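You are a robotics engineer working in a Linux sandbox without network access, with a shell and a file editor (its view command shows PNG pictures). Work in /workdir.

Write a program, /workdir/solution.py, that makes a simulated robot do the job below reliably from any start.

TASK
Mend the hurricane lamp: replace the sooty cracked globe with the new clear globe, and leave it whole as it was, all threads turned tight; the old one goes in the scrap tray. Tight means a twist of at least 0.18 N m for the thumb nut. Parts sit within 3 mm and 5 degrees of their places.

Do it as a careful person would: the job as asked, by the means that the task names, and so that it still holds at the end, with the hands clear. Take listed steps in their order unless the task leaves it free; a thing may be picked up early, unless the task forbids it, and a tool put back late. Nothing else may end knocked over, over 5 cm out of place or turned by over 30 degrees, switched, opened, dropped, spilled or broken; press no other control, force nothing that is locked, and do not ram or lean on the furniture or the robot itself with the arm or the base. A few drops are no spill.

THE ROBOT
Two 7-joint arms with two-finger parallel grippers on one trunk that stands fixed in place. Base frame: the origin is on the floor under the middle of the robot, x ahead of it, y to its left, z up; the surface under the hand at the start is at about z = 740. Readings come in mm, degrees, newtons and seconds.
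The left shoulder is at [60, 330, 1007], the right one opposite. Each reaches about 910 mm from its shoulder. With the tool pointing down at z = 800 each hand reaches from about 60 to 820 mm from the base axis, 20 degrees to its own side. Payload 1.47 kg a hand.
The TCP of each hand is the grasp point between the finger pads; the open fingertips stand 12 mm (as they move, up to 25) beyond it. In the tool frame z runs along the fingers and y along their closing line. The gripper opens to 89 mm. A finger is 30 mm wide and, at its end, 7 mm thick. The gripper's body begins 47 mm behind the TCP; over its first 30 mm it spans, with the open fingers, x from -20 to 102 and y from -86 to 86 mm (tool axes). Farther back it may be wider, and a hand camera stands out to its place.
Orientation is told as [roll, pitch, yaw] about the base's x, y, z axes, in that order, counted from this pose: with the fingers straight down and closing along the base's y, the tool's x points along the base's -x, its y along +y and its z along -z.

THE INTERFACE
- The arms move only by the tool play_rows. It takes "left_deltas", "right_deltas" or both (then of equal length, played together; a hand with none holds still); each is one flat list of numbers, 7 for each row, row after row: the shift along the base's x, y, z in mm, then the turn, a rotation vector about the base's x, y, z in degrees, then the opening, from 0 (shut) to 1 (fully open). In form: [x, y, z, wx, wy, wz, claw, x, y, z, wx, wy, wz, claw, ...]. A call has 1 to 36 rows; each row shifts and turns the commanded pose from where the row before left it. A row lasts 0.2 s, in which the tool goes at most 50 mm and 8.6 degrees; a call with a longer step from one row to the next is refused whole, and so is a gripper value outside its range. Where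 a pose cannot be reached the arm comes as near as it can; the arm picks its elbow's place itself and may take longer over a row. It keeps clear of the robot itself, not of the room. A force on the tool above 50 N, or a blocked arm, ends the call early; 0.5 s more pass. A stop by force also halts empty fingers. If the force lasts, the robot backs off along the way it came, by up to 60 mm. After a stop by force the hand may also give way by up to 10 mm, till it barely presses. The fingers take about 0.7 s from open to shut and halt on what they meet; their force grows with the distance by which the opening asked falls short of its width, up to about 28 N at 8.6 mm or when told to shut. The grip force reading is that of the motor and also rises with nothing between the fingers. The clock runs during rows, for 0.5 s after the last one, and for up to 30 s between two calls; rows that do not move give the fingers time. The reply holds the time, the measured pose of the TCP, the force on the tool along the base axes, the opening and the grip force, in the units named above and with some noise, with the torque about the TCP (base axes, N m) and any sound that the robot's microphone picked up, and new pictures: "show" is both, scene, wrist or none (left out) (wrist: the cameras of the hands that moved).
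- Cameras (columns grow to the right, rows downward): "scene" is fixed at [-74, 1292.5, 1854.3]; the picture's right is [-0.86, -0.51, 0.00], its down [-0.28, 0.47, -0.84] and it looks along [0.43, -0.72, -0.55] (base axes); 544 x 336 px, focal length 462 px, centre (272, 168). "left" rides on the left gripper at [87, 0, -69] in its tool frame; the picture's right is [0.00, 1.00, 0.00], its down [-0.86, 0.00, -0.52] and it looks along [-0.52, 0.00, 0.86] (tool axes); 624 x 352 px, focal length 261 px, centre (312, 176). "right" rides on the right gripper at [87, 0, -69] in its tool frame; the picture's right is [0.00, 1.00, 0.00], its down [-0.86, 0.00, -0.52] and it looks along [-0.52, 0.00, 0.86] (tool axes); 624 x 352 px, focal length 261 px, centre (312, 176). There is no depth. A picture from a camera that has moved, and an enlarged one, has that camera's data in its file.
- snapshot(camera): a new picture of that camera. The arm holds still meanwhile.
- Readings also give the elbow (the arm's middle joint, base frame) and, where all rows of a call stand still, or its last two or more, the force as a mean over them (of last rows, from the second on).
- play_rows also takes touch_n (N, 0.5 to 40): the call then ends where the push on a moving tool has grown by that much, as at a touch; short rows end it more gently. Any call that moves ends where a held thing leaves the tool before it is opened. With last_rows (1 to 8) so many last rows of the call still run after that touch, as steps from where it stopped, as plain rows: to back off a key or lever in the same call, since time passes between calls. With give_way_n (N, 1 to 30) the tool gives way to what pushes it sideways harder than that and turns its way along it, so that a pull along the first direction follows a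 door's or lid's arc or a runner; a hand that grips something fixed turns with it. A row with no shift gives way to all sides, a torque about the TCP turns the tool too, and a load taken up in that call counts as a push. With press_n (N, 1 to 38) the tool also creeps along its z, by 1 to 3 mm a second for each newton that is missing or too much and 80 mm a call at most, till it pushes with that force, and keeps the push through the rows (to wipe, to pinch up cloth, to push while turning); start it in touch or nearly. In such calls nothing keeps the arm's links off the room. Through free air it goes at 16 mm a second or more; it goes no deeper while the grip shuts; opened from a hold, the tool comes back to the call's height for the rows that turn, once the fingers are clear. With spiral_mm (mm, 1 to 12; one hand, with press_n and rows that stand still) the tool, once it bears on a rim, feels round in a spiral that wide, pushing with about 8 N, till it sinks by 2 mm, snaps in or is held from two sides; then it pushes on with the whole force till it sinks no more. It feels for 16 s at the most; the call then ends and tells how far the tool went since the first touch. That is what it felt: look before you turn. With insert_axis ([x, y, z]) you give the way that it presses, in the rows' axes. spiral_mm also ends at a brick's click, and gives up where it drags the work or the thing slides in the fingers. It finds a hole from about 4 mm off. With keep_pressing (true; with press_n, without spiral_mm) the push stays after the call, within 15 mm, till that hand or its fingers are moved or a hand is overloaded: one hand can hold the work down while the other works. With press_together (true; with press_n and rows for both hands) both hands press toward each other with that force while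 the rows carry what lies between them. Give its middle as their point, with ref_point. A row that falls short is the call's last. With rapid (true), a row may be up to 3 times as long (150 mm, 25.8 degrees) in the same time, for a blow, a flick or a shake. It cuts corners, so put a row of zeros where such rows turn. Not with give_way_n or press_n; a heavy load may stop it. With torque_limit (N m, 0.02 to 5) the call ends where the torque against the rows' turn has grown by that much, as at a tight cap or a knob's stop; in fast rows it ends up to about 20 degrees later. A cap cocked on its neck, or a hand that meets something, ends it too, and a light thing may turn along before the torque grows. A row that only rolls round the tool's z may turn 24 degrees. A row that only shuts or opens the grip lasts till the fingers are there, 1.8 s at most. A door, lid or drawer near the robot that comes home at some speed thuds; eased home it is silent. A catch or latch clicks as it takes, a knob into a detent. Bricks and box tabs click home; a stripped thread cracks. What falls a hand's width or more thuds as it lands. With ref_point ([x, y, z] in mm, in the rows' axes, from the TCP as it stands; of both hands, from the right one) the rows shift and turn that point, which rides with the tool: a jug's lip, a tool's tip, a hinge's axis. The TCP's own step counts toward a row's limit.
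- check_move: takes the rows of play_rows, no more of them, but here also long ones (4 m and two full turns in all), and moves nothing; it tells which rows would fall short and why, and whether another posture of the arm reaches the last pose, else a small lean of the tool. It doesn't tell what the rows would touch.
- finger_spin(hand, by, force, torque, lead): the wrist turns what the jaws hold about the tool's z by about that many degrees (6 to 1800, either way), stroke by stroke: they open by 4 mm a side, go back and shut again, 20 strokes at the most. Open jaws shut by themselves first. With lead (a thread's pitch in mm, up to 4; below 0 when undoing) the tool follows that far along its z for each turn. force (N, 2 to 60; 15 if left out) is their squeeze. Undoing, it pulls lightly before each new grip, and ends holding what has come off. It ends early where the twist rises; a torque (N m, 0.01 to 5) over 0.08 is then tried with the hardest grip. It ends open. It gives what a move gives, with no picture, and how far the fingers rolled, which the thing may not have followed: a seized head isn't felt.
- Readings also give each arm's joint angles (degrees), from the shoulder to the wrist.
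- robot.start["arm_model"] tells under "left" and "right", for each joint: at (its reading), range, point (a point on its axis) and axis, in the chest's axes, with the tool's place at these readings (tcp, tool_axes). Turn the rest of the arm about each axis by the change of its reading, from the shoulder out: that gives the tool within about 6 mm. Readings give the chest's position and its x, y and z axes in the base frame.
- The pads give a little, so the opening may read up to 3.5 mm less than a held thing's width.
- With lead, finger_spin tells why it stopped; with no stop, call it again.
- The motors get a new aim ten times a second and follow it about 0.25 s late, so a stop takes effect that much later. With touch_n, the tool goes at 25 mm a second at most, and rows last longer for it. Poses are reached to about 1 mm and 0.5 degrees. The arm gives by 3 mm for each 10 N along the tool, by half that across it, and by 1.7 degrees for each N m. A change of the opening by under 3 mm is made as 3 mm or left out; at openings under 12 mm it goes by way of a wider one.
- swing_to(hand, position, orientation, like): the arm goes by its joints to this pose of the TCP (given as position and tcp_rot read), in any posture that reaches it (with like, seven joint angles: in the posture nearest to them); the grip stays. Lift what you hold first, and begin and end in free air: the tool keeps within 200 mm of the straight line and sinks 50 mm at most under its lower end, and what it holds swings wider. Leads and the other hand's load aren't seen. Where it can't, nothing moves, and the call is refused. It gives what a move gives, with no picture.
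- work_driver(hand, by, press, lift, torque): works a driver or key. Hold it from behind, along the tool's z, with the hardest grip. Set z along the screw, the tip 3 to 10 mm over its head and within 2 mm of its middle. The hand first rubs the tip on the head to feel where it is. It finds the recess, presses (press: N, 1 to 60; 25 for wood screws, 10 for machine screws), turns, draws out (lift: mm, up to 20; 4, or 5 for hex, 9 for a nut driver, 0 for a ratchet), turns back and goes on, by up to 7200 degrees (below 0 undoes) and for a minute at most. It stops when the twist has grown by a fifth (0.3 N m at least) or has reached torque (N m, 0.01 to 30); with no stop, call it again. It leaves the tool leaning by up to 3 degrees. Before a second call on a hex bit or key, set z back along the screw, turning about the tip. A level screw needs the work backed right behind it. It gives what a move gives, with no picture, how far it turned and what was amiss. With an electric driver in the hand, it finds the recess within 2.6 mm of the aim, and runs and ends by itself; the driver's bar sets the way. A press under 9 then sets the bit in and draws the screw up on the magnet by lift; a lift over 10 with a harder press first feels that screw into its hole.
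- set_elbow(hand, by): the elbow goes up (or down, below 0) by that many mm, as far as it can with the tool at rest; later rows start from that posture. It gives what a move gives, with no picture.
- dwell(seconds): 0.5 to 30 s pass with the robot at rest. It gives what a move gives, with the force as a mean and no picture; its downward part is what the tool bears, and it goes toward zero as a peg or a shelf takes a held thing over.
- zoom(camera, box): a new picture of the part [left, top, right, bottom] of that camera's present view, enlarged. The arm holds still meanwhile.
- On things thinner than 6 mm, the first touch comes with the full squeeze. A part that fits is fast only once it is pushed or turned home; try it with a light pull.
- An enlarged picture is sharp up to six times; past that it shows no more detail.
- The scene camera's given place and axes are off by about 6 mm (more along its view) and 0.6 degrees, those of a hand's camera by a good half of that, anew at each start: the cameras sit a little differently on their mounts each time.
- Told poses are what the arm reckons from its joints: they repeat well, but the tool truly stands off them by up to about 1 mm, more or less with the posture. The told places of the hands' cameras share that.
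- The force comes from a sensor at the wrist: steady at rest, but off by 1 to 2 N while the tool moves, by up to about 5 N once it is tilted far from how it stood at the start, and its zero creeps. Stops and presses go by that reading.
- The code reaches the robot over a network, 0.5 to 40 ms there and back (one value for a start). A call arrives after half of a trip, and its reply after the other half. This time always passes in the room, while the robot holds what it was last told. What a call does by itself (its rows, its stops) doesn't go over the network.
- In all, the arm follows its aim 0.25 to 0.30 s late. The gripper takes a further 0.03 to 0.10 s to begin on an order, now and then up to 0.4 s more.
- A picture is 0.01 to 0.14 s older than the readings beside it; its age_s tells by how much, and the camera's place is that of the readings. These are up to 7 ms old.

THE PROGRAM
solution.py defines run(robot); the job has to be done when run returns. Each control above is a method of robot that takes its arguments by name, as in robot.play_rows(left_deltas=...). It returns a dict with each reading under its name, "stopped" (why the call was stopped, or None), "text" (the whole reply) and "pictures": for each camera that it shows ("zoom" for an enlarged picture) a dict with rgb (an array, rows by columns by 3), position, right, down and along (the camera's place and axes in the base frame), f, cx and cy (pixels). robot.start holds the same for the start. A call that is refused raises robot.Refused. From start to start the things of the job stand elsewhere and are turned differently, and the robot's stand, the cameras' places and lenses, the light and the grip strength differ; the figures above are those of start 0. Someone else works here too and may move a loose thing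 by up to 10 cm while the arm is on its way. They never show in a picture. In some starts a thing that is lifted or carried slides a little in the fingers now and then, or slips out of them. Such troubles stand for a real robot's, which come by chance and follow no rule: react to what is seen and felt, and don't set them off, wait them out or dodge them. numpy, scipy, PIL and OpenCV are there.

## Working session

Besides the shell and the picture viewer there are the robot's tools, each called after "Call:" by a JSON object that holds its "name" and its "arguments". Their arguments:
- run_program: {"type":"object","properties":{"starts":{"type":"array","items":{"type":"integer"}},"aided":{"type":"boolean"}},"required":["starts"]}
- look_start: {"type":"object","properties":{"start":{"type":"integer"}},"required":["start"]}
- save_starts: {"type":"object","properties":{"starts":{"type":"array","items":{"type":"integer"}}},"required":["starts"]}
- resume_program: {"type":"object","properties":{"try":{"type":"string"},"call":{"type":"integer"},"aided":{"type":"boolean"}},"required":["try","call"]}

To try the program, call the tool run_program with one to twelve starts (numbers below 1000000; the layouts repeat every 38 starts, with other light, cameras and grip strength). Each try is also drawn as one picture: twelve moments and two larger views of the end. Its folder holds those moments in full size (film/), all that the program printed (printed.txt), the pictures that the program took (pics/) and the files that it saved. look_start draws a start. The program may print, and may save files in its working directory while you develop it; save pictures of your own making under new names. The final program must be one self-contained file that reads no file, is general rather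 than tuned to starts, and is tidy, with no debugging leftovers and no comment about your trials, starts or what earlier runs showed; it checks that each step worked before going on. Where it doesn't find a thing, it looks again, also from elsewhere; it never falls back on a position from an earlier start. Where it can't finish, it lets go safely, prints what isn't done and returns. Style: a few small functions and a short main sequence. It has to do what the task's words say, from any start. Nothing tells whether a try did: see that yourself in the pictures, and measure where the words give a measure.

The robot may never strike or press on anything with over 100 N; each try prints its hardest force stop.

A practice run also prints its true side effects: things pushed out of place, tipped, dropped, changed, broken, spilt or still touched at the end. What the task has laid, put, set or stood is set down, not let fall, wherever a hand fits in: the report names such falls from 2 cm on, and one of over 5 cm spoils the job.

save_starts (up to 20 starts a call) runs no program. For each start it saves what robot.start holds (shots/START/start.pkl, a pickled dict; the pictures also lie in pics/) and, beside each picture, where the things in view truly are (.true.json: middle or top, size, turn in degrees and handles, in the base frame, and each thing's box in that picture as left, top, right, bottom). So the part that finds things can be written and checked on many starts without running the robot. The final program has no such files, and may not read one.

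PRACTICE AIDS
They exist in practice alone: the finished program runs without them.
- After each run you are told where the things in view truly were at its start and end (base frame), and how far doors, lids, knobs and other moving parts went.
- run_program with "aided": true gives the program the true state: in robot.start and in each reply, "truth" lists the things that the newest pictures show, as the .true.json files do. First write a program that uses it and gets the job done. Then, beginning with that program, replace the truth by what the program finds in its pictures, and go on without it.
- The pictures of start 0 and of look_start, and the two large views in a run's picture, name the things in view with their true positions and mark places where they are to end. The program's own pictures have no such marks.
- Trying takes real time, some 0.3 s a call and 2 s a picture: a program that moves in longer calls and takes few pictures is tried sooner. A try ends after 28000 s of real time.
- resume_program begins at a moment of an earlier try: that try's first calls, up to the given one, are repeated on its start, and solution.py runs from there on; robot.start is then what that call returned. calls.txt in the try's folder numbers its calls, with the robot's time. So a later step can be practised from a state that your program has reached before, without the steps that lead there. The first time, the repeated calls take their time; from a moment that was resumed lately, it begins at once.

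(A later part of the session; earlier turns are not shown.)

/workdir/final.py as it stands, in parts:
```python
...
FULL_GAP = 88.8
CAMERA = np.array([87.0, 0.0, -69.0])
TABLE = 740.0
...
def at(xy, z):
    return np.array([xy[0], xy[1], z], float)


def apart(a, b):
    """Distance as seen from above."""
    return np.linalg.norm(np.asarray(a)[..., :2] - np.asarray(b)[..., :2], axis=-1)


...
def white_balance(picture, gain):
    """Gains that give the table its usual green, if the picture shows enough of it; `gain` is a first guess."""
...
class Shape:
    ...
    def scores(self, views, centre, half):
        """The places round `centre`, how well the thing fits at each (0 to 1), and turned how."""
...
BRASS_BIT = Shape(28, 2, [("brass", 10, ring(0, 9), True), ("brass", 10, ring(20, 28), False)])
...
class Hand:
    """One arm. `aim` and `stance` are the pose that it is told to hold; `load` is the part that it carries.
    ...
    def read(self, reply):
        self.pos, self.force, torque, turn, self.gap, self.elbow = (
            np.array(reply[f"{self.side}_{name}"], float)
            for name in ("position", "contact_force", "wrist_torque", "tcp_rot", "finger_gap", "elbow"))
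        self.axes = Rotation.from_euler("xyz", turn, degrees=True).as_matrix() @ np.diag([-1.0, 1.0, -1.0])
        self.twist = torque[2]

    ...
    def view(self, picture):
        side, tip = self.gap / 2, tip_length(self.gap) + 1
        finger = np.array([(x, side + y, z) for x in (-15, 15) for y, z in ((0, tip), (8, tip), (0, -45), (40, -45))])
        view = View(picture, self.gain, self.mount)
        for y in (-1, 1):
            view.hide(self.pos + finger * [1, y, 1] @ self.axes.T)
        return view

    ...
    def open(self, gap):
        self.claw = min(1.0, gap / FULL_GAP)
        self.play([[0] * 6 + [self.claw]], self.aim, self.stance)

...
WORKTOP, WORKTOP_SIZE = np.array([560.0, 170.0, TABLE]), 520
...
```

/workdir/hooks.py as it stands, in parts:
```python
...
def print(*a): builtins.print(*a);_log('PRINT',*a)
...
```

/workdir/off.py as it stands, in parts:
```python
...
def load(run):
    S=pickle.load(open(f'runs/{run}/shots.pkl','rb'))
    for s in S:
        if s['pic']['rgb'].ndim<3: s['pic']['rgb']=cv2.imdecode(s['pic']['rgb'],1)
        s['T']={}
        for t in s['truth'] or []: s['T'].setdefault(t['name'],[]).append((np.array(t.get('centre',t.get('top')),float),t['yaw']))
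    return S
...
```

View /workdir/runs/070_start1023/film.png

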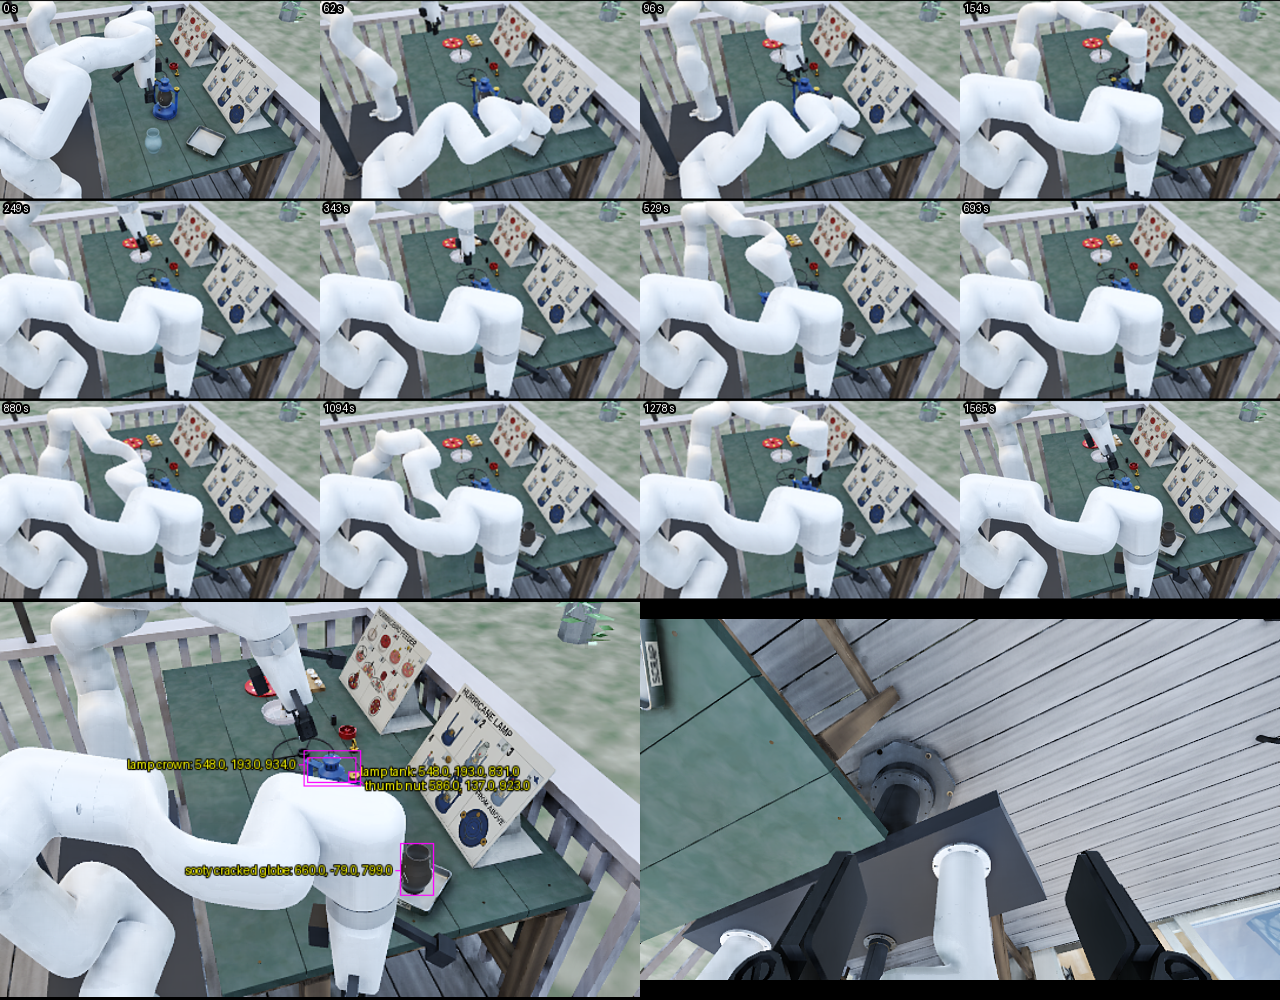

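```bash
cd /workdir; ls runs/070_start1023/pics | grep png | tr '\n' ' '; echo; grep -n -E 'swing|snapshot|zoom' runs/070_start1023/calls.txt | sed -n '100,200p' | awk '{printf "%s:%s ", $1, $4} END {print ""}'; cat runs/070_start1023/pics/$(ls runs/070_start1023/pics | grep json | tail -1)
```

```text
000_left.png 000_right.png 000_scene.png 006_left.png 008_left.png 011_left.png 013_left.png 018_left.png 020_left.png 022_left.png 024_left.png 027_left.png 029_left.png 032_left.png 035_left.png 036_zoom.png 053_left.png 054_zoom.png 072_left.png 073_zoom.png 100_left.png 101_zoom.png 179_left.png 181_left.png 183_left.png 186_left.png 192_left.png 193_zoom.png 195_left.png 196_zoom.png 262_left.png 263_zoom.png 283_left.png 294_left.png 302_left.png 305_left.png 306_zoom.png 310_left.png 311_zoom.png 322_left.png 333_left.png 334_zoom.png 338_left.png 350_left.png 352_left.png 354_left.png 356_left.png 362_left.png 378_left.png 386_left.png 387_zoom.png 388_left.png 389_zoom.png 399_left.png 400_zoom.png 405_left.png 408_left.png 412_left.png 413_zoom.png 451_left.png 453_left.png 455_left.png 457_left.png 464_left.png 467_left.png 471_left.png 472_zoom.png 498_left.png 500_left.png 502_left.png 505_left.png 511_left.png 512_zoom.png 514_left.png 515_zoom.png 517_left.png 518_zoom.png 544_left.png 546_left.png 548_left.png 550_left.png 557_left.png 558_zoom.png 561_left.png 562_zoom.png 564_left.png 565_zoom.png 605_left.png 608_left.png 612_left.png 613_zoom.png 620_left.png 634_left.png 638_left.png 639_zoom.png 667_left.png 668_zoom.png 678_left.png 679_zoom.png 708_left.png 710_left.png 712_left.png 714_left.png 726_left.png 728_left.png 730_left.png 732_left.png 743_left.png 745_left.png 747_left.png 749_left.png 762_left.png 764_left.png 766_left.png 768_left.png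 779_left.png 781_left.png 783_left.png 785_left.png 796_left.png 798_left.png 800_left.png 802_left.png 814_left.png 816_left.png 818_left.png 820_left.png 831_left.png 833_left.png 835_left.png 837_left.png 
510:510:zoom 542:542:swing_to 548:548:snapshot 551:551:snapshot 555:555:snapshot 556:556:zoom 562:562:snapshot 576:576:snapshot 580:580:snapshot 581:581:zoom 602:602:swing_to 608:608:snapshot 609:609:zoom 618:618:snapshot 619:619:zoom 644:644:swing_to 645:645:swing_to 648:648:snapshot 650:650:snapshot 652:652:snapshot 654:654:snapshot 661:661:swing_to 662:662:swing_to 665:665:snapshot 667:667:snapshot 669:669:snapshot 671:671:snapshot 678:678:swing_to 679:679:swing_to 682:682:snapshot 684:684:snapshot 686:686:snapshot 688:688:snapshot 696:696:swing_to 697:697:swing_to 700:700:snapshot 702:702:snapshot 704:704:snapshot 706:706:snapshot 713:713:swing_to 714:714:swing_to 717:717:snapshot 719:719:snapshot 721:721:snapshot 723:723:snapshot 730:730:swing_to 731:731:swing_to 734:734:snapshot 736:736:snapshot 738:738:snapshot 740:740:snapshot 747:747:swing_to 748:748:swing_to 751:751:snapshot 753:753:snapshot 755:755:snapshot 757:757:snapshot 764:764:swing_to 765:765:swing_to 768:768:snapshot 770:770:snapshot 772:772:snapshot 774:774:snapshot 
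{"position": [484.7, -16.1, 1288.6], "right": [0.0001, -1.0, 0.0009], "down": [-0.9614, 0.0001, 0.2749], "along": [-0.2749, -0.0009, -0.9614], "f": 261.2, "cx": 312.0, "cy": 176.0, "age_s": 0.101}
```

```bash
cd /workdir; cat p1.py; cat exp.py
```

```text
# ---------------------------------------------------------------- seeing

def white_balance(picture, gain):
    """Gains that give the table its usual green, if the picture shows enough of it; `gain` is a first guess."""
    rgb = picture["rgb"][::2, ::2].reshape(-1, 3).astype(float)
    for _ in range(3):
        r, g, b = (rgb * gain).T
        green = (g > 1.09 * r) & (g > 0.86 * b) & (g > 50)
        if green.mean() > 0.2:
            gain = TABLE_COLOUR / np.median(rgb[green], axis=0)
    return gain


class View:
    """A picture, split into layers of colour, with its camera."""

    def __init__(self, picture, gain, mount):
        self.told = picture["position"], np.column_stack([picture["right"], picture["down"], picture["along"]])
        self.f, self.middle = picture["f"], np.array([picture["cx"], picture["cy"]]) - 0.5
        self.remount(mount)
        r, g, b = np.moveaxis((picture["rgb"] * gain).astype(np.float32), 2, 0)
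        light = (r + g + b) / 3
        brass = ramp(np.minimum(r, g) - b, 5, 45)
        blue = ramp(b - g, 18, 42)
        green = ramp((g - r) / (g + 10), 0.08, 0.13) * (1 - blue)
        grey = (1 - green) * (1 - blue) * (1 - brass)
        self.layers = {
            "seen": np.ones_like(light), "light": light, "brass": brass, "blue": blue, "blue light": ramp(b, 0, 255),
            "paint": blue * ramp(b, 110, 160),
            "gold": brass * ramp(r, 90, 170),
            "bare": green * ramp(light, 165, 150) * ramp(light, 65, 85),
            "white": ramp(light, 150, 175),
            "glass": green * ramp(light, 135, 150),
            "lit glass": ramp(g - r, 8, 16) * ramp(b - g, 55, 40) * ramp(b, 150, 170),
            "soot": grey * ramp(light, 135, 115),
            "lit soot": grey * ramp(light, 180, 165) * ramp(b - r, 15, 5),
        }

    def hide(self, points):
        """Leave out what this cloud of points covers."""
        cv2.fillConvexPoly(self.layers["seen"], cv2.convexHull(self.pixel(points).astype(np.int32)), 0)

    def remount(self, mount):
        """Correct the told place of the camera by a shift and a turn along its own axes."""
        position, frame = self.told
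        self.origin = position + frame @ mount[:3]
        self.frame = frame @ Rotation.from_rotvec(mount[3:], degrees=True).as_matrix()

    def pixel(self, points):
        local = (points - self.origin) @ self.frame
        return self.middle + self.f * local[..., :2] / np.maximum(local[..., 2:], 1)

    def on_level(self, pixel, z):
        ray = self.frame @ [*(pixel - self.middle) / self.f, 1]
        return self.origin + ray * (z - self.origin[2]) / ray[2]

    def sample(self, layer, points):
        return cv2.remap(self.layers[layer], self.pixel(points).astype(np.float32), None, cv2.INTER_LINEAR)


def grid(centre, half, cell):
    steps = np.arange(-round(half / cell), round(half / cell) + 1) * cell
    return np.stack(np.meshgrid(steps, steps, [0], indexing="ij"), -1)[:, :, 0] + centre


def plan(views, layer, points):
    """What the views together show of a layer at these points; "ridge" stands for thin bright lines."""
    if layer == "ridge":
        cell = points[1, 0, 0] - points[0, 0, 0]
        maps = [view.sample("light", points) for view in views]
        maps = [ramp(ndimage.gaussian_filter(m, 0.8 / cell) - ndimage.gaussian_filter(m, 3.5 / cell), 0, 4) for m in maps]
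    else:
        maps = [view.sample(layer, points) for view in views]
    seen = [view.sample("seen", points) for view in views]
    return (sum(m * s for m, s in zip(maps, seen)) + 0.003) / (sum(seen) + 0.01)


def ring(inner, outer):
    return lambda u, v: (inner <= np.hypot(u, v)) & (np.hypot(u, v) < outer)


def square(inner, outer):
    return lambda u, v: (inner <= np.maximum(abs(u), abs(v))) & (np.maximum(abs(u), abs(v)) < outer)


def bars(along, across):
    """Four rectangles, mirrored about both axes."""
    return lambda u, v: (along[0] <= abs(u)) & (abs(u) < along[1]) & (across[0] <= abs(v)) & (abs(v) < across[1])


def patch(along, across):
    """Two rectangles, mirrored about the first axis."""
    return lambda u, v: (along[0] <= u) & (u < along[1]) & (across[0] <= abs(v)) & (abs(v) < across[1])


def vase(inner, outer):
    """A band round the outline of a globe on its side, counted from its belly; its neck points along the first axis."""
    def outline(u, v):
        beyond = np.maximum(abs(u - 9) - 58, abs(v) - np.interp(u, [-39, -17, 0, 19, 41], [28, 36, 38.5, 34, 27]))
        return (inner <= beyond) & (beyond < outer)
    return outline


class Shape:
    """How a thing looks from above. Each part is (layer, height over its foot, outline, whether the layer is there)."""

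    def __init__(self, size, cell, parts, yaws=(0,)):
        self.size, self.cell, self.parts, self.yaws = size, cell, parts, yaws

    def scores(self, views, centre, half):
        """The places round `centre`, how well the thing fits at each (0 to 1), and turned how."""
        points, local = grid(centre, half + self.size, self.cell), grid(0, self.size, self.cell)
        maps = [plan(views, layer, points + height * UP) for layer, height, _, _ in self.parts]
        scores = np.ones((len(self.yaws), *points.shape[:2]), np.float32)
        for score, yaw in zip(scores, self.yaws):
            for layer_map, (_, _, outline, there) in zip(maps, self.parts):
                mask = outline(local @ unit(yaw), local @ unit(yaw + 90))
                share = cv2.filter2D(layer_map, -1, mask / mask.sum())
                score *= share if there else 1 - share
        return points, scores.max(0) * (apart(points, centre) <= half), np.take(self.yaws, scores.argmax(0))

    def find(self, views, centre, half):
        points, score, yaw = self.scores(views, centre, half)
        best = np.unravel_index(score.argmax(), score.shape)
        return points[best], float(yaw[best]), float(score[best])


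TANK = Shape(90, 3, [("blue", 32, ring(44, 57), True), ("bare", 15, ring(72, 88), True)])
POSTS = Shape(74, 1.5, [("brass", 179, bars((66, 70), (0, 2)), True)], np.arange(0, 180, 1.5))
NUTS = Shape(82, 1.5, [("gold", 185, lambda u, v: ring(5, 12)(abs(u) - POST_RADIUS, v), True)], np.arange(0, 180, 1.5))
NUT = Shape(20, 1, [("gold", 14, ring(5, 11), True), ("gold", 14, ring(15, 19), False)])
BRASS_BIT = Shape(28, 2, [("brass", 10, ring(0, 9), True), ("brass", 10, ring(20, 28), False)])
NUT_ON_EDGE = Shape(17, 0.5, [("brass", 12, patch((-3, 7), (0, 12)), True), ("brass", 12, patch((-7, -3), (0, 6)), True),
                              ("brass", 12, patch((-7, -4), (8, 13)), False), ("brass", 12, patch((8, 11), (0, 13)), False)],
                    np.arange(0, 360, 4))
CROWN = Shape(86, 2, [("blue", 13, bars((36, 80), (0, 10)), True), ("blue", 13, bars((45, 82), (13, 20)), False),
                      ("blue", 13, bars((82, 86), (0, 10)), False), ("blue", 47, ring(0, 21), True)], np.arange(0, 180, 3))
CROWN_HOLE, NUT_HOLE = (Shape(8, 0.5, [(layer, 0, ring(4.6, 7), True), (layer, 0, ring(0, 3.2), False)])
                        for layer in ("paint", "gold"))
TRAY = Shape(110, 2, [("white", 4, square(0, 58), True), ("ridge", 25, square(66, 70), True),
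                      ("white", 25, square(71, 78), False)], np.arange(0, 90, 3))
RIM = Shape(32, 1.25, [("ridge", 110, ring(24.5, 27), True), ("ridge", 110, ring(29, 32), False)])
NEW_GLOBE = Shape(32, 1.25, RIM.parts + [("glass", 45, ring(0, 32), True)])
OLD_GLOBE = Shape(38, 1.25, RIM.parts[:1] + [("soot", 55, ring(20, 36), True)])
NEW_FALLEN, OLD_FALLEN = (Shape(84, 2, [(layer, 35, vase(-14, -1), True), (layer, 35, vase(2, 9), False)], np.arange(0, 360, 6))
                          for layer in ("lit glass", "lit soot"))
GALLERY = Shape(58, 1.25, [("ridge", 65, ring(31, 34), True), ("blue", 32, ring(46, 57), True)])


def fit_circle(view, layer, centre, radius, edge=1):
    """Centre and radius of a level circle: a bright line (edge 0), or where the layer ends (1) or begins (-1)."""
    ways = np.array([unit(angle) for angle in range(0, 360, 4)])
    model = np.column_stack([ways[:, :2], np.ones(len(ways))])
    radii = radius + np.arange(-2 - min(2.5, radius / 3), 2 + min(2.5, radius / 3), 0.1)
    for _ in range(2):
        points = centre + ways[:, None] * radii[:, None]
        profile = view.sample(layer, points)
        slope = edge * ndimage.gaussian_filter1d(profile, 3, order=1) if edge else ndimage.gaussian_filter1d(profile, 9, order=2)
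        strength = -slope[:, 20:-20] * view.sample("seen", points)[:, 20:-20]
        found, peak = radii[20:-20][strength.argmax(1)], strength.max(1)
        clear = peak > 0.25 * np.percentile(peak, 75)
        fit = least_squares(lambda p: clear * (model @ p - found), [0, 0, radius], loss="cauchy", f_scale=0.2).x
        centre = centre + at(fit, 0)
    if np.mean(clear & (abs(model @ fit - found) < 0.6)) < 0.5:
        raise Setback("an outline is not clear in the picture")
    return centre, fit[2]


def stud_tip(view, guess):
    """The top of the stud nearest to the guess: the end of its brass streak that points away from the camera."""
    points = grid(at(guess, STUD_TIP), 30, 0.2)
    labels, count = ndimage.label(view.sample("brass", points) > 0.5)
    away = bearing(guess - view.origin)
    tips = []
    for label in range(1, count + 1):
        streak = points[labels == label]
        along, across = streak @ unit(away), streak @ unit(away + 90)
        head = across[along > along.max() - 5]
        if 4.5 < np.ptp(head) < 7.5 and len(head) > 300:
            tips.append(at((along.max() - 2.1) * unit(away) + head.mean() * unit(away + 90), STUD_TIP))
    tip = min(tips, key=lambda t: apart(t, guess), default=None)
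    if tip is None or apart(tip, guess) > 15:
        raise Setback("a stud is not in sight")
    return tip


# ---- experiment harness
def revive(robot):
    r=robot.snapshot(camera='scene')
    pics={s:robot.snapshot(camera=s)['pictures'][s] for s in('left','right')}
    st=dict(robot.start);st.update(robot.dwell(seconds=0.5));st['pictures']=pics
    class P:
        start=st
        def __getattr__(s,n): return getattr(robot,n)
    b=Bench(P())
    for h in(b.left,b.right):
        z=h.axes[:,2];x=h.axes[:,0]
        if z[2]<-0.999:
            hd=bearing(x);J=st[h.side+'_joint angles'];o=h.outward(h.pos)
            h.stance=np.array([o+wrap(hd-o),0,0.])
        else:
            e=Rotation.from_matrix(h.axes@np.diag([1.,-1,-1])).as_euler('ZYZ',degrees=True)
            h.stance=np.array([wrap(e[0]+180),e[1],wrap(e[2]+180)])
        h.claw=min(1,float(h.gap)/FULL_GAP)
    return b,r
def T(robot,cam='scene'):
    o={}
    for t in robot.snapshot(camera=cam)['truth']: o.setdefault(t['name'],[]).append((np.array(t.get('centre',t.get('top')),float),t['yaw']))
    return o
def know(b,robot):
    t=T(robot);c,y=t['lamp tank'][0]
    for p in b.parts: p.fitted=p is not b.old
    b.place_lamp(c,y);
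    if 'sooty cracked globe' in t: b.old.foot=at(t['sooty cracked globe'][0][0],TRAY_FLOOR);b.tray.foot=at(b.old.foot,TABLE)
    return t
def experiment(f):
    def run(robot):
        try: f(robot)
        except Exception: _log(traceback.format_exc());raise
        finally: pickle.dump(_SH,open('shots.pkl','wb'))
    return run
def setup(robot,mount,lamp,fitted,places):
    b,_=revive(robot);b.left.mount=np.array(mount)
    P=dict(crown=b.crown,old=b.old,new=b.new,n0=b.nuts[0],n1=b.nuts[1],tray=b.tray)
    for k,p in P.items(): p.fitted=k in fitted
    b.place_lamp(lamp[:2],lamp[2]);b.lamp.yaw=lamp[2];b.place_lamp(lamp[:2],lamp[2])
    for k,v in places.items():
        P[k].foot=at(v,TRAY_FLOOR if k=='old' else TABLE);P[k].yaw=v[2] if len(v)>2 else 0
        if k[0]=='n' and k!='new': P[k].undone=6
    return b
def from_run(robot,name,k,fitted):
    """bench as it was at picture k of an earlier run"""
    S=pickle.load(open('/workdir/runs/%s/shots.pkl'%name,'rb'));Tr={}
    for s in S[:k+1]:
        if s['truth'] and not s['zoom']:
            n={}
            for t in s['truth']: n.setdefault(t['name'],[]).append([*t.get('centre',t.get('top'))[:2],t['yaw']])
            if len(n.get('thumb nut',[]))<2: n.pop('thumb nut',0)
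            Tr.update(n)
    pl=dict(crown=Tr['lamp crown'][0],old=Tr['sooty cracked globe'][0],new=Tr['clear globe'][0],n0=Tr['thumb nut'][0],n1=Tr['thumb nut'][1],tray=Tr['scrap tray'][0])
    b=setup(robot,S[-1]['mount'],Tr['lamp tank'][0],fitted,{k:v for k,v in pl.items() if k not in fitted})
    for s in S[:4]:
        s['pic']['rgb']=cv2.imdecode(s['pic']['rgb'],1);h=Hand.__new__(Hand);h.gap,h.pos,h.axes,h.gain,h.mount=s['gap'],s['pos'],s['axes'],s['gain'],S[-1]['mount'];b.first_views.append(h.view(s['pic']))
    b.views=b.first_views;b.left.gain=S[k]['gain']
    return b
```

```bash
cd /workdir; python -c "
from PIL import Image
R='runs/070_start1023/pics/'
n=['708_left','710_left','712_left','714_left','743_left','745_left']
im=Image.new('RGB',(1248,352*3))
for i,k in enumerate(n): im.paste(Image.open(R+k+'.png'),((i%2)*624,(i//2)*352))
im.save('v1023.png')
"
```

```text
(no output)
```

View /workdir/v1023.png

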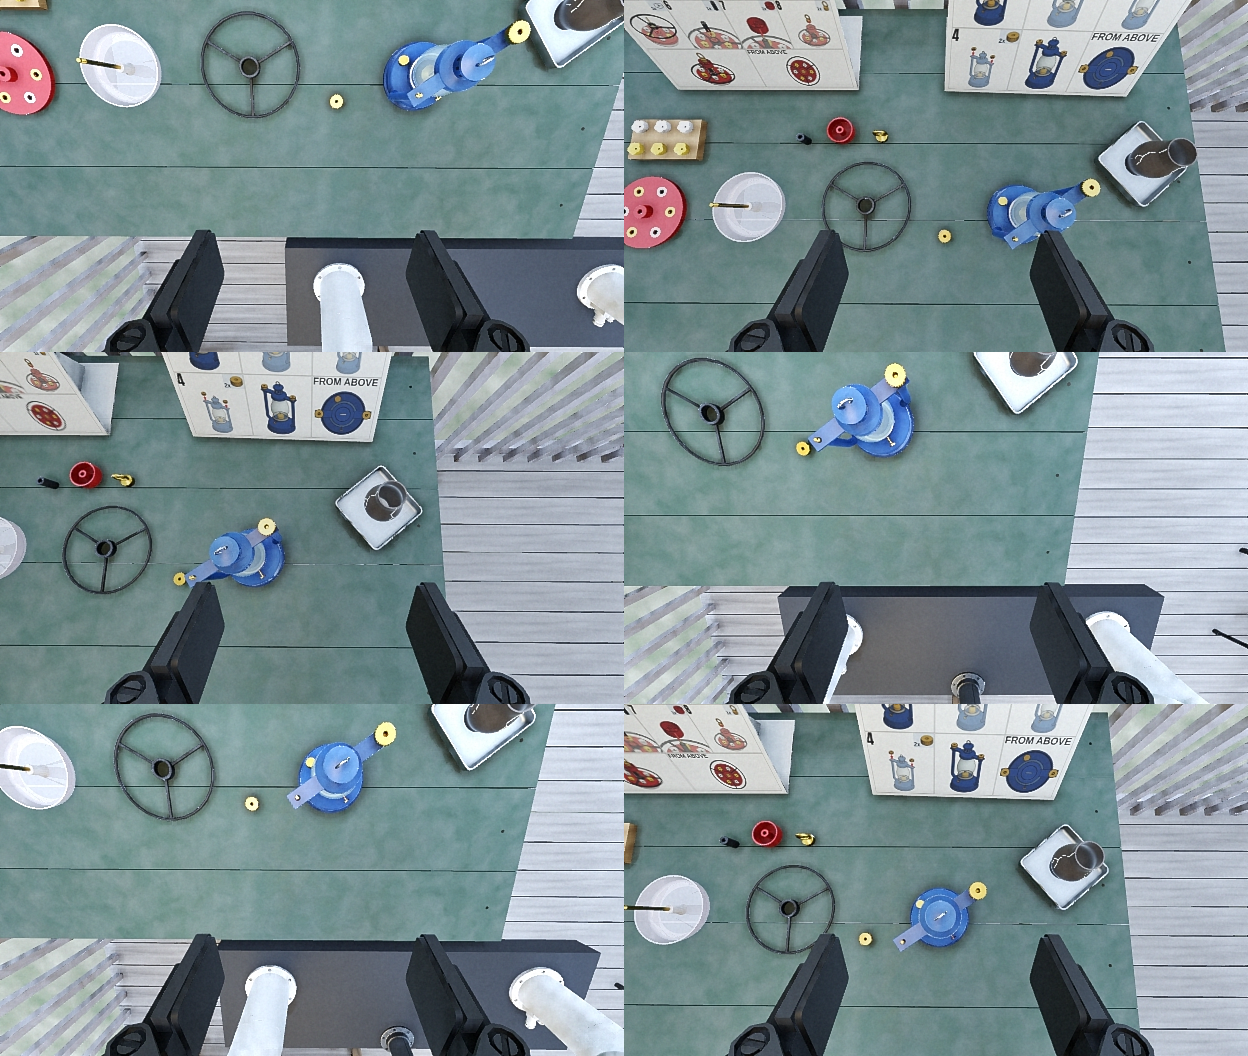

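```bash
cd /workdir; cat p0.py p2.py
```

```text
"""Mend the hurricane lamp: nuts and crown off, old globe into the tray, new globe in, crown and nuts back on.

Lengths are in mm and angles in degrees, in the base frame unless a name says otherwise.
"""
from collections import namedtuple
from contextlib import contextmanager, suppress
from itertools import product

import cv2
import numpy as np
from scipy import ndimage
from scipy.optimize import least_squares
from scipy.spatial.transform import Rotation

UP = np.array([0.0, 0.0, 1.0])
SHOULDER = {"left": np.array([60.0, 330.0, 1007.0]), "right": np.array([60.0, -330.0, 1007.0])}
FOLDED, STRETCHED = 245.0, 645.0
FULL_GAP = 88.8
CAMERA = np.array([87.0, 0.0, -69.0])

TABLE = 740.0
TABLE_COLOUR = np.array([100.0, 128.0, 126.0])
TRAY_FLOOR = TABLE + 4
GLOBE_SEAT = TABLE + 56
CROWN_SEAT = TABLE + 158
NUT_SEAT = TABLE + 171
STUD_TIP = TABLE + 182
POST_RADIUS = 68.0
GLOBE_HEIGHT = 110.0
NUT_HEIGHT, NUT_FLATS = 14.0, 24.0
THREAD_TURNS, PITCH = 6, 1.0
TIGHT = 0.18
SLIDE = 13.0


class Setback(Exception):
    """A step did not work as meant."""


class FellShort(Setback):
    """An arm could not follow its rows."""


def wrap(angle, period=360.0):
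    return (angle + period / 2) % period - period / 2


def unit(angle):
    return np.array([np.cos(np.radians(angle)), np.sin(np.radians(angle)), 0.0])


def bearing(v):
    return np.degrees(np.arctan2(v[1], v[0]))


def at(xy, z):
    return np.array([xy[0], xy[1], z], float)


def apart(a, b):
    """Distance as seen from above."""
    return np.linalg.norm(np.asarray(a)[..., :2] - np.asarray(b)[..., :2], axis=-1)


def ramp(value, low, high):
    return np.clip((value - low) / (high - low), 0, 1).astype(np.float32)


# ---------------------------------------------------------------- moving

def axes_of(stance):
    """Tool axes for (heading, lean, spin): the fingers lean out along the heading, the side that the camera is on unless spun."""
    heading, lean, spin = stance
    return Rotation.from_euler("ZYZ", [heading, -lean, spin], degrees=True).as_matrix() @ np.diag([1.0, -1.0, -1.0])


def tip_length(gap):
    """How far the fingertips stand beyond the TCP."""
    return np.interp(gap, [0, 27, 53, 70, 89], [24.4, 25.1, 22.6, 19.0, 12.2])


def hand_balls(gap):
    """Balls (x, y, z, radius), in the tool frame, that stand for the fingers, knuckles, camera and wrist."""
    side = gap / 2
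    half = [(x, side + 3.5, z, 4) for x in (-11, 0, 11) for z in (tip_length(gap) - 4, 6)]
    half += [(-6, side + 9, -16, 10), (6, side + 9, -16, 10), (0, side + 22, -55, 20), (84, 28, -69, 19)]
    middle = [(84, 0, -69, 19), (48, 0, -75, 28)] + [(0, 0, z, 46) for z in (-95, -145, -195, -247)]
    return np.array(half + [(x, -y, z, r) for x, y, z, r in half] + middle)


class Hand:
    """One arm. `aim` and `stance` are the pose that it is told to hold; `load` is the part that it carries.

    `balks` are the poses that it has fallen short of.
    """

    def __init__(self, robot, side):
        self.robot, self.side, self.sign = robot, side, 1 if side == "left" else -1
        self.claw, self.stance, self.balks = 1.0, None, []
        self.load = self.load_foot = self.load_yaw = self.load_balls = self.sag = None
        self.gain, self.mount = white_balance(robot.start["pictures"][side], np.ones(3)), np.zeros(6)
        self.read(robot.start)
        self.aim, self.aim_axes = self.pos, self.axes
        self.idle_force, self.idle_twist = self.force, self.twist

    def read(self, reply):
        self.pos, self.force, torque, turn, self.gap, self.elbow = (
            np.array(reply[f"{self.side}_{name}"], float)
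            for name in ("position", "contact_force", "wrist_torque", "tcp_rot", "finger_gap", "elbow"))
        self.axes = Rotation.from_euler("xyz", turn, degrees=True).as_matrix() @ np.diag([-1.0, 1.0, -1.0])
        self.twist = torque[2]

    def call(self, control, **arguments):
        try:
            return getattr(self.robot, control)(**arguments)
        except self.robot.Refused as refusal:
            raise Setback(f"the robot refused: {refusal}")

    def view(self, picture):
        side, tip = self.gap / 2, tip_length(self.gap) + 1
        finger = np.array([(x, side + y, z) for x in (-15, 15) for y, z in ((0, tip), (8, tip), (0, -45), (40, -45))])
        view = View(picture, self.gain, self.mount)
        for y in (-1, 1):
            view.hide(self.pos + finger * [1, y, 1] @ self.axes.T)
        return view

    def look(self):
        picture = self.call("snapshot", camera=self.side)["pictures"][self.side]
        self.gain = white_balance(picture, self.gain)
        return self.view(picture)

    def zoom(self, view, points, margin):
        """An enlarged picture of these points; `view` is a look from where the hand is now."""
        corners = np.array([(x, y, 0) for x in (-margin, margin) for y in (-margin, margin)])
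        pixels = view.pixel(np.reshape(points, (-1, 1, 3)) + corners).reshape(-1, 2)
        box = np.clip([pixels.min(0), pixels.max(0)], 0, 2 * view.middle + 1)
        return self.view(self.call("zoom", camera=self.side, box=box.ravel().tolist())["pictures"]["zoom"])

    def outward(self, point):
        return bearing(point - SHOULDER[self.side])

    def facing(self, point, swivel=0.0, lean=0.0):
        """The stance at this point with the wrist turned by `swivel` from the middle of its range."""
        return np.array([self.outward(point) + swivel, lean, 0.0])

    def stretch(self, point, stance):
        """How far the wrist joint is from the shoulder in this pose."""
        along = axes_of(stance)[:, 2]
        wrist = point - 247 * along - SHOULDER[self.side]
        across = wrist - (wrist @ along) * along
        return np.linalg.norm(wrist - 76 * across / np.linalg.norm(across))

    def reaches(self, point, stance):
        """Whether the arm is neither folded nor stretched too far, with its wrist clear of the other shoulder."""
        wrist = point - 247 * axes_of(stance)[:, 2]
        return apart(wrist, SHOULDER[self.side] * [1, -1, 1]) > 200 and FOLDED < self.stretch(point, stance) < STRETCHED

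    def at_ease(self, point, stance):
        """False near a balk or the trunk, and where the tool points backward or so nearly along the forearm that it may spin."""
        wrist = point - 247 * axes_of(stance)[:, 2]
        if wrist[0] < 180 or any(apart(point, p) < 200 and abs(stance - s).sum() < 40 for p, s in self.balks):
            return False
        swivel, lean = abs(wrap(stance[0] + 180 * (stance[1] < 0) - self.outward(point))), abs(stance[1])
        straight = np.interp(self.stretch(point, stance), [300, 480, 600, 640], [8, 24, 40, 55]) + (point[2] - TABLE) / 10
        return lean <= straight if swivel < 75 else swivel <= 110 or lean < 20

    def within_reach(self, point, stance):
        """The point, shifted from or toward the shoulder as far as the arm needs."""
        while self.stretch(point, stance) < FOLDED:
            point = point + 2 * unit(self.outward(point))
        while self.stretch(point, stance) > STRETCHED and apart(point, SHOULDER[self.side]) > 200:
            point = point - 2 * unit(self.outward(point))
        return point

    def swing(self, point, stance, wrist=(0, 70, 0)):
        """Go by the joints, elbow up, with the wrist's joints near the given angles."""
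        point, axes = np.array(point, float), axes_of(stance)
        angles = Rotation.from_matrix(axes @ np.diag([-1.0, 1.0, -1.0])).as_euler("xyz", degrees=True)
        posture = [-self.sign * float(self.outward(point)), 10, 0, 100, *wrist]
        self.read(self.call("swing_to", hand=self.side, position=point.tolist(), orientation=angles.tolist(), like=posture))
        self.aim, self.aim_axes, self.stance = point, axes, np.array(stance, float)

    def play(self, rows, point, stance, **options):
        """Play the rows that lead to this pose; False if a touch or a torque that was asked for ended them."""
        for first in range(0, len(rows), 36):
            flat = [float(value) for row in rows[first:first + 36] for value in row]
            reply = self.call("play_rows", **{self.side + "_deltas": flat}, **options)
            self.read(reply)
            if reply["stopped"]:
                break
        stop = reply["stopped"] or ""
        self.aim, self.aim_axes = point, axes_of(stance)
        if stop:
            passed = np.linspace(self.stance, stance, 200)
            stance = max(passed, key=lambda s: np.sum(axes_of(s) * self.axes))
            self.aim_axes = axes_of(stance) if "row's line" in stop else self.axes
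        self.stance = stance
        if stop or "press_n" in options or np.linalg.norm(self.force) < 3:
            self.aim = np.clip(point, self.pos - 0.5, self.pos + 0.5)
        if self.load and (self.gap < self.load.width / 3 or "left the tool" in stop):
            name, self.load.lost, self.load = self.load.name, True, None
            raise Setback(f"the {name} slipped out of the fingers")
        if stop and "asked" not in stop:
            raise Setback(stop)
        if not stop and "press_n" not in options and np.linalg.norm(self.pos - point) > 8:
            self.balks.append((point, stance))
            raise FellShort(f"the {self.side} hand fell short")
        return not stop

    def move(self, point, stance=None, step=30.0, turn=7.0, rest=0, **options):
        stance = self.stance if stance is None else np.array(stance, float)
        askew = Rotation.from_matrix(self.aim_axes @ axes_of(self.stance).T).as_rotvec(degrees=True)
        angle = abs(stance - self.stance).sum() + np.linalg.norm(askew)
        count = int(np.ceil(max(1, np.linalg.norm(point - self.aim) / step, angle / turn)))
        axes = [Rotation.from_rotvec(rest_of, degrees=True).as_matrix() @ axes_of(passed)
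                for rest_of, passed in zip(np.linspace(askew, 0, count + 1), np.linspace(self.stance, stance, count + 1))]
        turns = [Rotation.from_matrix(new @ old.T).as_rotvec(degrees=True) for old, new in zip(axes, axes[1:])]
        rows = [[*(point - self.aim) / count, *turn, self.claw] for turn in turns]
        return self.play(rows + [[0] * 6 + [self.claw]] * rest, point, stance, **options)

    def roll(self, angle, rise=0.0, turn=24.0, rest=0, **options):
        """Turn the upright tool about its own axis, counterclockwise as seen from above."""
        if not np.allclose(self.aim_axes, axes_of(self.stance)):
            self.move(self.aim)
        count = int(np.ceil(max(1, abs(angle) / turn)))
        rows = [[0, 0, rise / count, 0, 0, angle / count, self.claw]] * count + [[0] * 6 + [self.claw]] * rest
        return self.play(rows, self.aim + rise * UP, self.stance + [angle, 0, 0], **options)

    def swivel_to(self, swivel):
        self.roll(self.outward(self.aim) + swivel - self.stance[0])

    def settle(self, point):
        """Go to the point, and make good what the arm is then seen to miss it by."""
        self.move(point, step=10)
        for _ in range(3):
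            if apart(self.pos, point) > 0.25:
                self.move(self.aim + at(point - self.pos, 0))

    def creep(self, point, touch=6):
        """Approach gently; nothing should be in the way."""
        if not self.move(point, step=5, touch_n=touch):
            raise Setback(f"something is in the way of the {self.side} hand")

    def lower(self, point, tries=3):
        """Go down until something bears the hand, and tell how far above the point that is."""
        for _ in range(tries):
            if self.move(point - 7 * UP, step=1.2, touch_n=3):
                raise Setback(f"nothing bears the {self.load.name}")
            if self.pos[2] - point[2] < 3:
                break
        return self.pos[2] - point[2]

    def open(self, gap):
        self.claw = min(1.0, gap / FULL_GAP)
        self.play([[0] * 6 + [self.claw]], self.aim, self.stance)

    def grasp(self, part):
        self.idle_force, self.idle_twist = self.force, self.twist
        self.open(0)
        if not (9 if part.tilt == 90 else part.width - 5) < self.gap < part.width + 3:
            raise Setback(f"the fingers missed the {part.name}")

    def take(self, part):
        """Note how the part sits in the fingers; `sag` is how much lower it may have come to hang since."""
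        self.load, self.load_yaw = part, part.yaw - self.stance[0]
        self.load_foot = (part.foot - self.pos) @ self.axes
        self.load_balls, self.sag = np.pad((part.underside() - self.pos) @ self.axes, ((0, 0), (0, 1))), SLIDE

    def release(self):
        part, self.load = self.load, None
        part.foot, part.yaw = self.pos + self.axes @ self.load_foot, self.stance[0] + self.load_yaw
        self.open(part.width + 15)

    def carrying_to(self, foot, stance):
        """Where the TCP is when the load stands at `foot`."""
        return foot - axes_of(stance) @ self.load_foot

    def columns(self):
        """The room that the wrist and forearm take up, for the other arm to keep out of."""
        wrist = self.pos - 247 * self.axes[:, 2]
        links = [(self.pos - 150 * self.axes[:, 2], 55), *((p, 95) for p in np.linspace(wrist, self.elbow, 4))]
        return [(x, y, radius, TABLE, z + 1.3 * radius) for (x, y, z), radius in links]

    def clearance(self, point, stance, columns, gap=None):
        """The least distance of the hand, its load and its forearm from upright columns (x, y, radius, bottom, top).

        The elbow is up with an upright tool; with a leaning one it may swing out to either side.
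        """
        balls, axes = hand_balls(self.gap if gap is None else gap), axes_of(stance)
        if self.load:
            balls = np.vstack([balls, self.load_balls, self.load_balls - [*self.sag * axes[2], 0]])
        wrist = point - 247 * axes[:, 2]
        sway = 120 * unit(self.outward(wrist) + 90) * (stance[2] == 0)
        bends = (-sway, 0, sway) if abs(stance[1]) > 20 else (110 * UP,)
        forearm = np.vstack([np.linspace(wrist, (wrist + SHOULDER[self.side]) / 2 + bend, 5) for bend in bends])
        centres, radii = np.vstack([point + balls[:, :3] @ axes.T, forearm]), np.append(balls[:, 3], [60] * len(forearm))
        beside = apart(centres[:, None], columns) - columns[:, 2]
        beyond = np.maximum(columns[:, 3] - centres[:, 2:], centres[:, 2:] - columns[:, 4])
        outside = np.hypot(beside.clip(0), beyond.clip(0)) + np.maximum(beside, beyond).clip(None, 0)
        return (outside - radii[:, None]).min(initial=STRETCHED)

    def way_clearance(self, start, end, columns, gap=None):
        """The least clearance on the straight way between two poses (point, stance)."""
        count = int(np.linalg.norm(end[0] - start[0]) / 10 + abs(end[1] - start[1]).sum() / 6) + 2
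        way = zip(np.linspace(start[0], end[0], count), np.linspace(start[1], end[1], count))
        return min(self.clearance(point, stance, columns, gap) for point, stance in way)
```

```bash
cd /workdir; cat > d1023.py <<'E'
import json,sys
from PIL import Image
exec(open(sys.argv[1] if len(sys.argv)>1 else 'final.py').read())
R='runs/070_start1023/pics/'
def pic(k):
    j=json.load(open(R+'%03d_left.json'%k));p={n:np.array(v) if isinstance(v,list) else v for n,v in j.items()};p['rgb']=np.array(Image.open(R+'%03d_left.png'%k).convert('RGB'));return p
gain=white_balance(pic(6),np.ones(3))
def views(ks):
    out=[]
    for k in ks:
        p=pic(k);h=Hand.__new__(Hand);h.gap=FULL_GAP;h.gain=white_balance(p,gain);h.mount=np.zeros(6)
        M=np.column_stack([[0,1,0],[-.857,0,-.515],[-.515,0,.857]]);F=np.column_stack([p['right'],p['down'],p['along']])
        h.axes=F@M.T;h.pos=p['position']-h.axes@CAMERA
        out.append(h.view(p))
    return out
F=views([6,8,11,13])
pts,s0,_=BRASS_BIT.scores(F,at(WORKTOP,TABLE),WORKTOP_SIZE);m0=ndimage.maximum_filter(s0,9)
near=apart(pts,(501,350))<10
print('first',m0[near].max())
for ks in ([708,710,712,714],[726,728,730,732],[743,745,747,749],[762,764,766,768],[779,781,783,785]):
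    V=views(ks);_,s,_=BRASS_BIT.scores(V,at(WORKTOP,TABLE),WORKTOP_SIZE);d=s-m0
    pk=(d==ndimage.maximum_filter(d,15))&(d>0.15)
    print(ks[0],'raw',s[near].max().round(2),'net',d[near].max().round(2),[(pts[tuple(i)][:2].round().tolist(),round(float(d[tuple(i)]),2),round(float(s[tuple(i)]),2)) for i in np.argwhere(pk)])
E
OMP_NUM_THREADS=1 python d1023.py; python -c "
from PIL import Image
R='runs/070_start1023/pics/'
n=['006_left','008_left','011_left','013_left','667_left','668_zoom','678_left','679_zoom']
im=Image.new('RGB',(1248,352*4))
for i,k in enumerate(n): im.paste(Image.open(R+k+'.png').resize((624,352)),((i%2)*624,(i//2)*352))
im.save('v1023.png')
"; sed -n '600,646p' runs/070_start1023/calls.txt | tr '\n' ';'
```

```text
first 0.45346746
708 raw 0.95 net 0.5 [([496.0, 346.0], 0.5, 0.95), ([608.0, 16.0], 0.22, 0.32), ([614.0, 152.0], 0.33, 0.4), ([956.0, 174.0], 0.17, 0.33), ([958.0, 236.0], 0.16, 0.35), ([1040.0, 52.0], 0.38, 0.4), ([1048.0, 232.0], 0.58, 0.72)]
726 raw 0.78 net 0.33 [([496.0, 346.0], 0.33, 0.78), ([1046.0, 240.0], 0.19, 0.54)]
743 raw 0.76 net 0.31 [([494.0, 344.0], 0.31, 0.76), ([508.0, 384.0], 0.18, 0.18), ([612.0, 100.0], 0.38, 0.38), ([614.0, 230.0], 0.42, 0.42), ([916.0, 34.0], 0.17, 0.21), ([944.0, 158.0], 0.17, 0.2), ([958.0, 224.0], 0.41, 0.49), ([966.0, 288.0], 0.39, 0.43), ([1038.0, 112.0], 0.28, 0.28), ([1044.0, 292.0], 0.54, 0.63)]
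762 raw 0.86 net 0.41 [([496.0, 346.0], 0.41, 0.86), ([608.0, 10.0], 0.31, 0.34), ([616.0, 146.0], 0.44, 0.44), ([954.0, 172.0], 0.4, 0.49), ([960.0, 234.0], 0.29, 0.42), ([1036.0, 46.0], 0.41, 0.41), ([1044.0, 224.0], 0.63, 0.71)]
779 raw 0.47 net 0.02 []
600 1242.5 s play_rows;601 1243.2 s play_rows;602 1247.1 s swing_to;603 1248.5 s play_rows;604 1249.7 s play_rows;605 1254.0 s play_rows;606 1261.8 s play_rows;607 1263.7 s play_rows;608 1263.8 s snapshot;609 1263.8 s zoom;610 1264.6 s play_rows;611 1265.4 s play_rows;612 1267.4 s play_rows;613 1268.3 s play_rows;614 1269.3 s play_rows;615 1272.1 s play_rows;616 1278.4 s play_rows;617 1279.2 s play_rows;618 1279.2 s snapshot;619 1279.3 s zoom;620 1280.7 s play_rows;621 1281.7 s play_rows;622 1282.4 s play_rows;623 1283.2 s play_rows;624 1284.0 s play_rows;625 1286.8 s play_rows;626 1287.8 s play_rows;627 1290.9 s play_rows;628 1292.3 s play_rows;629 1295.5 s play_rows;630 1296.3 s play_rows;631 1297.0 s play_rows;632 1298.0 s play_rows;633 1301.2 s play_rows;634 1303.0 s play_rows;635 1304.9 s play_rows;636 1306.1 s play_rows;637 1307.4 s play_rows;638 1309.5 s play_rows;639 1310.4 s play_rows;640 1311.4 s play_rows;641 1312.2 s play_rows;642 1313.3 s play_rows;643 1319.7 s play_rows;644 1323.3 s swing_to;645 1324.8 s swing_to;646 1326.0 s play_rows;
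```

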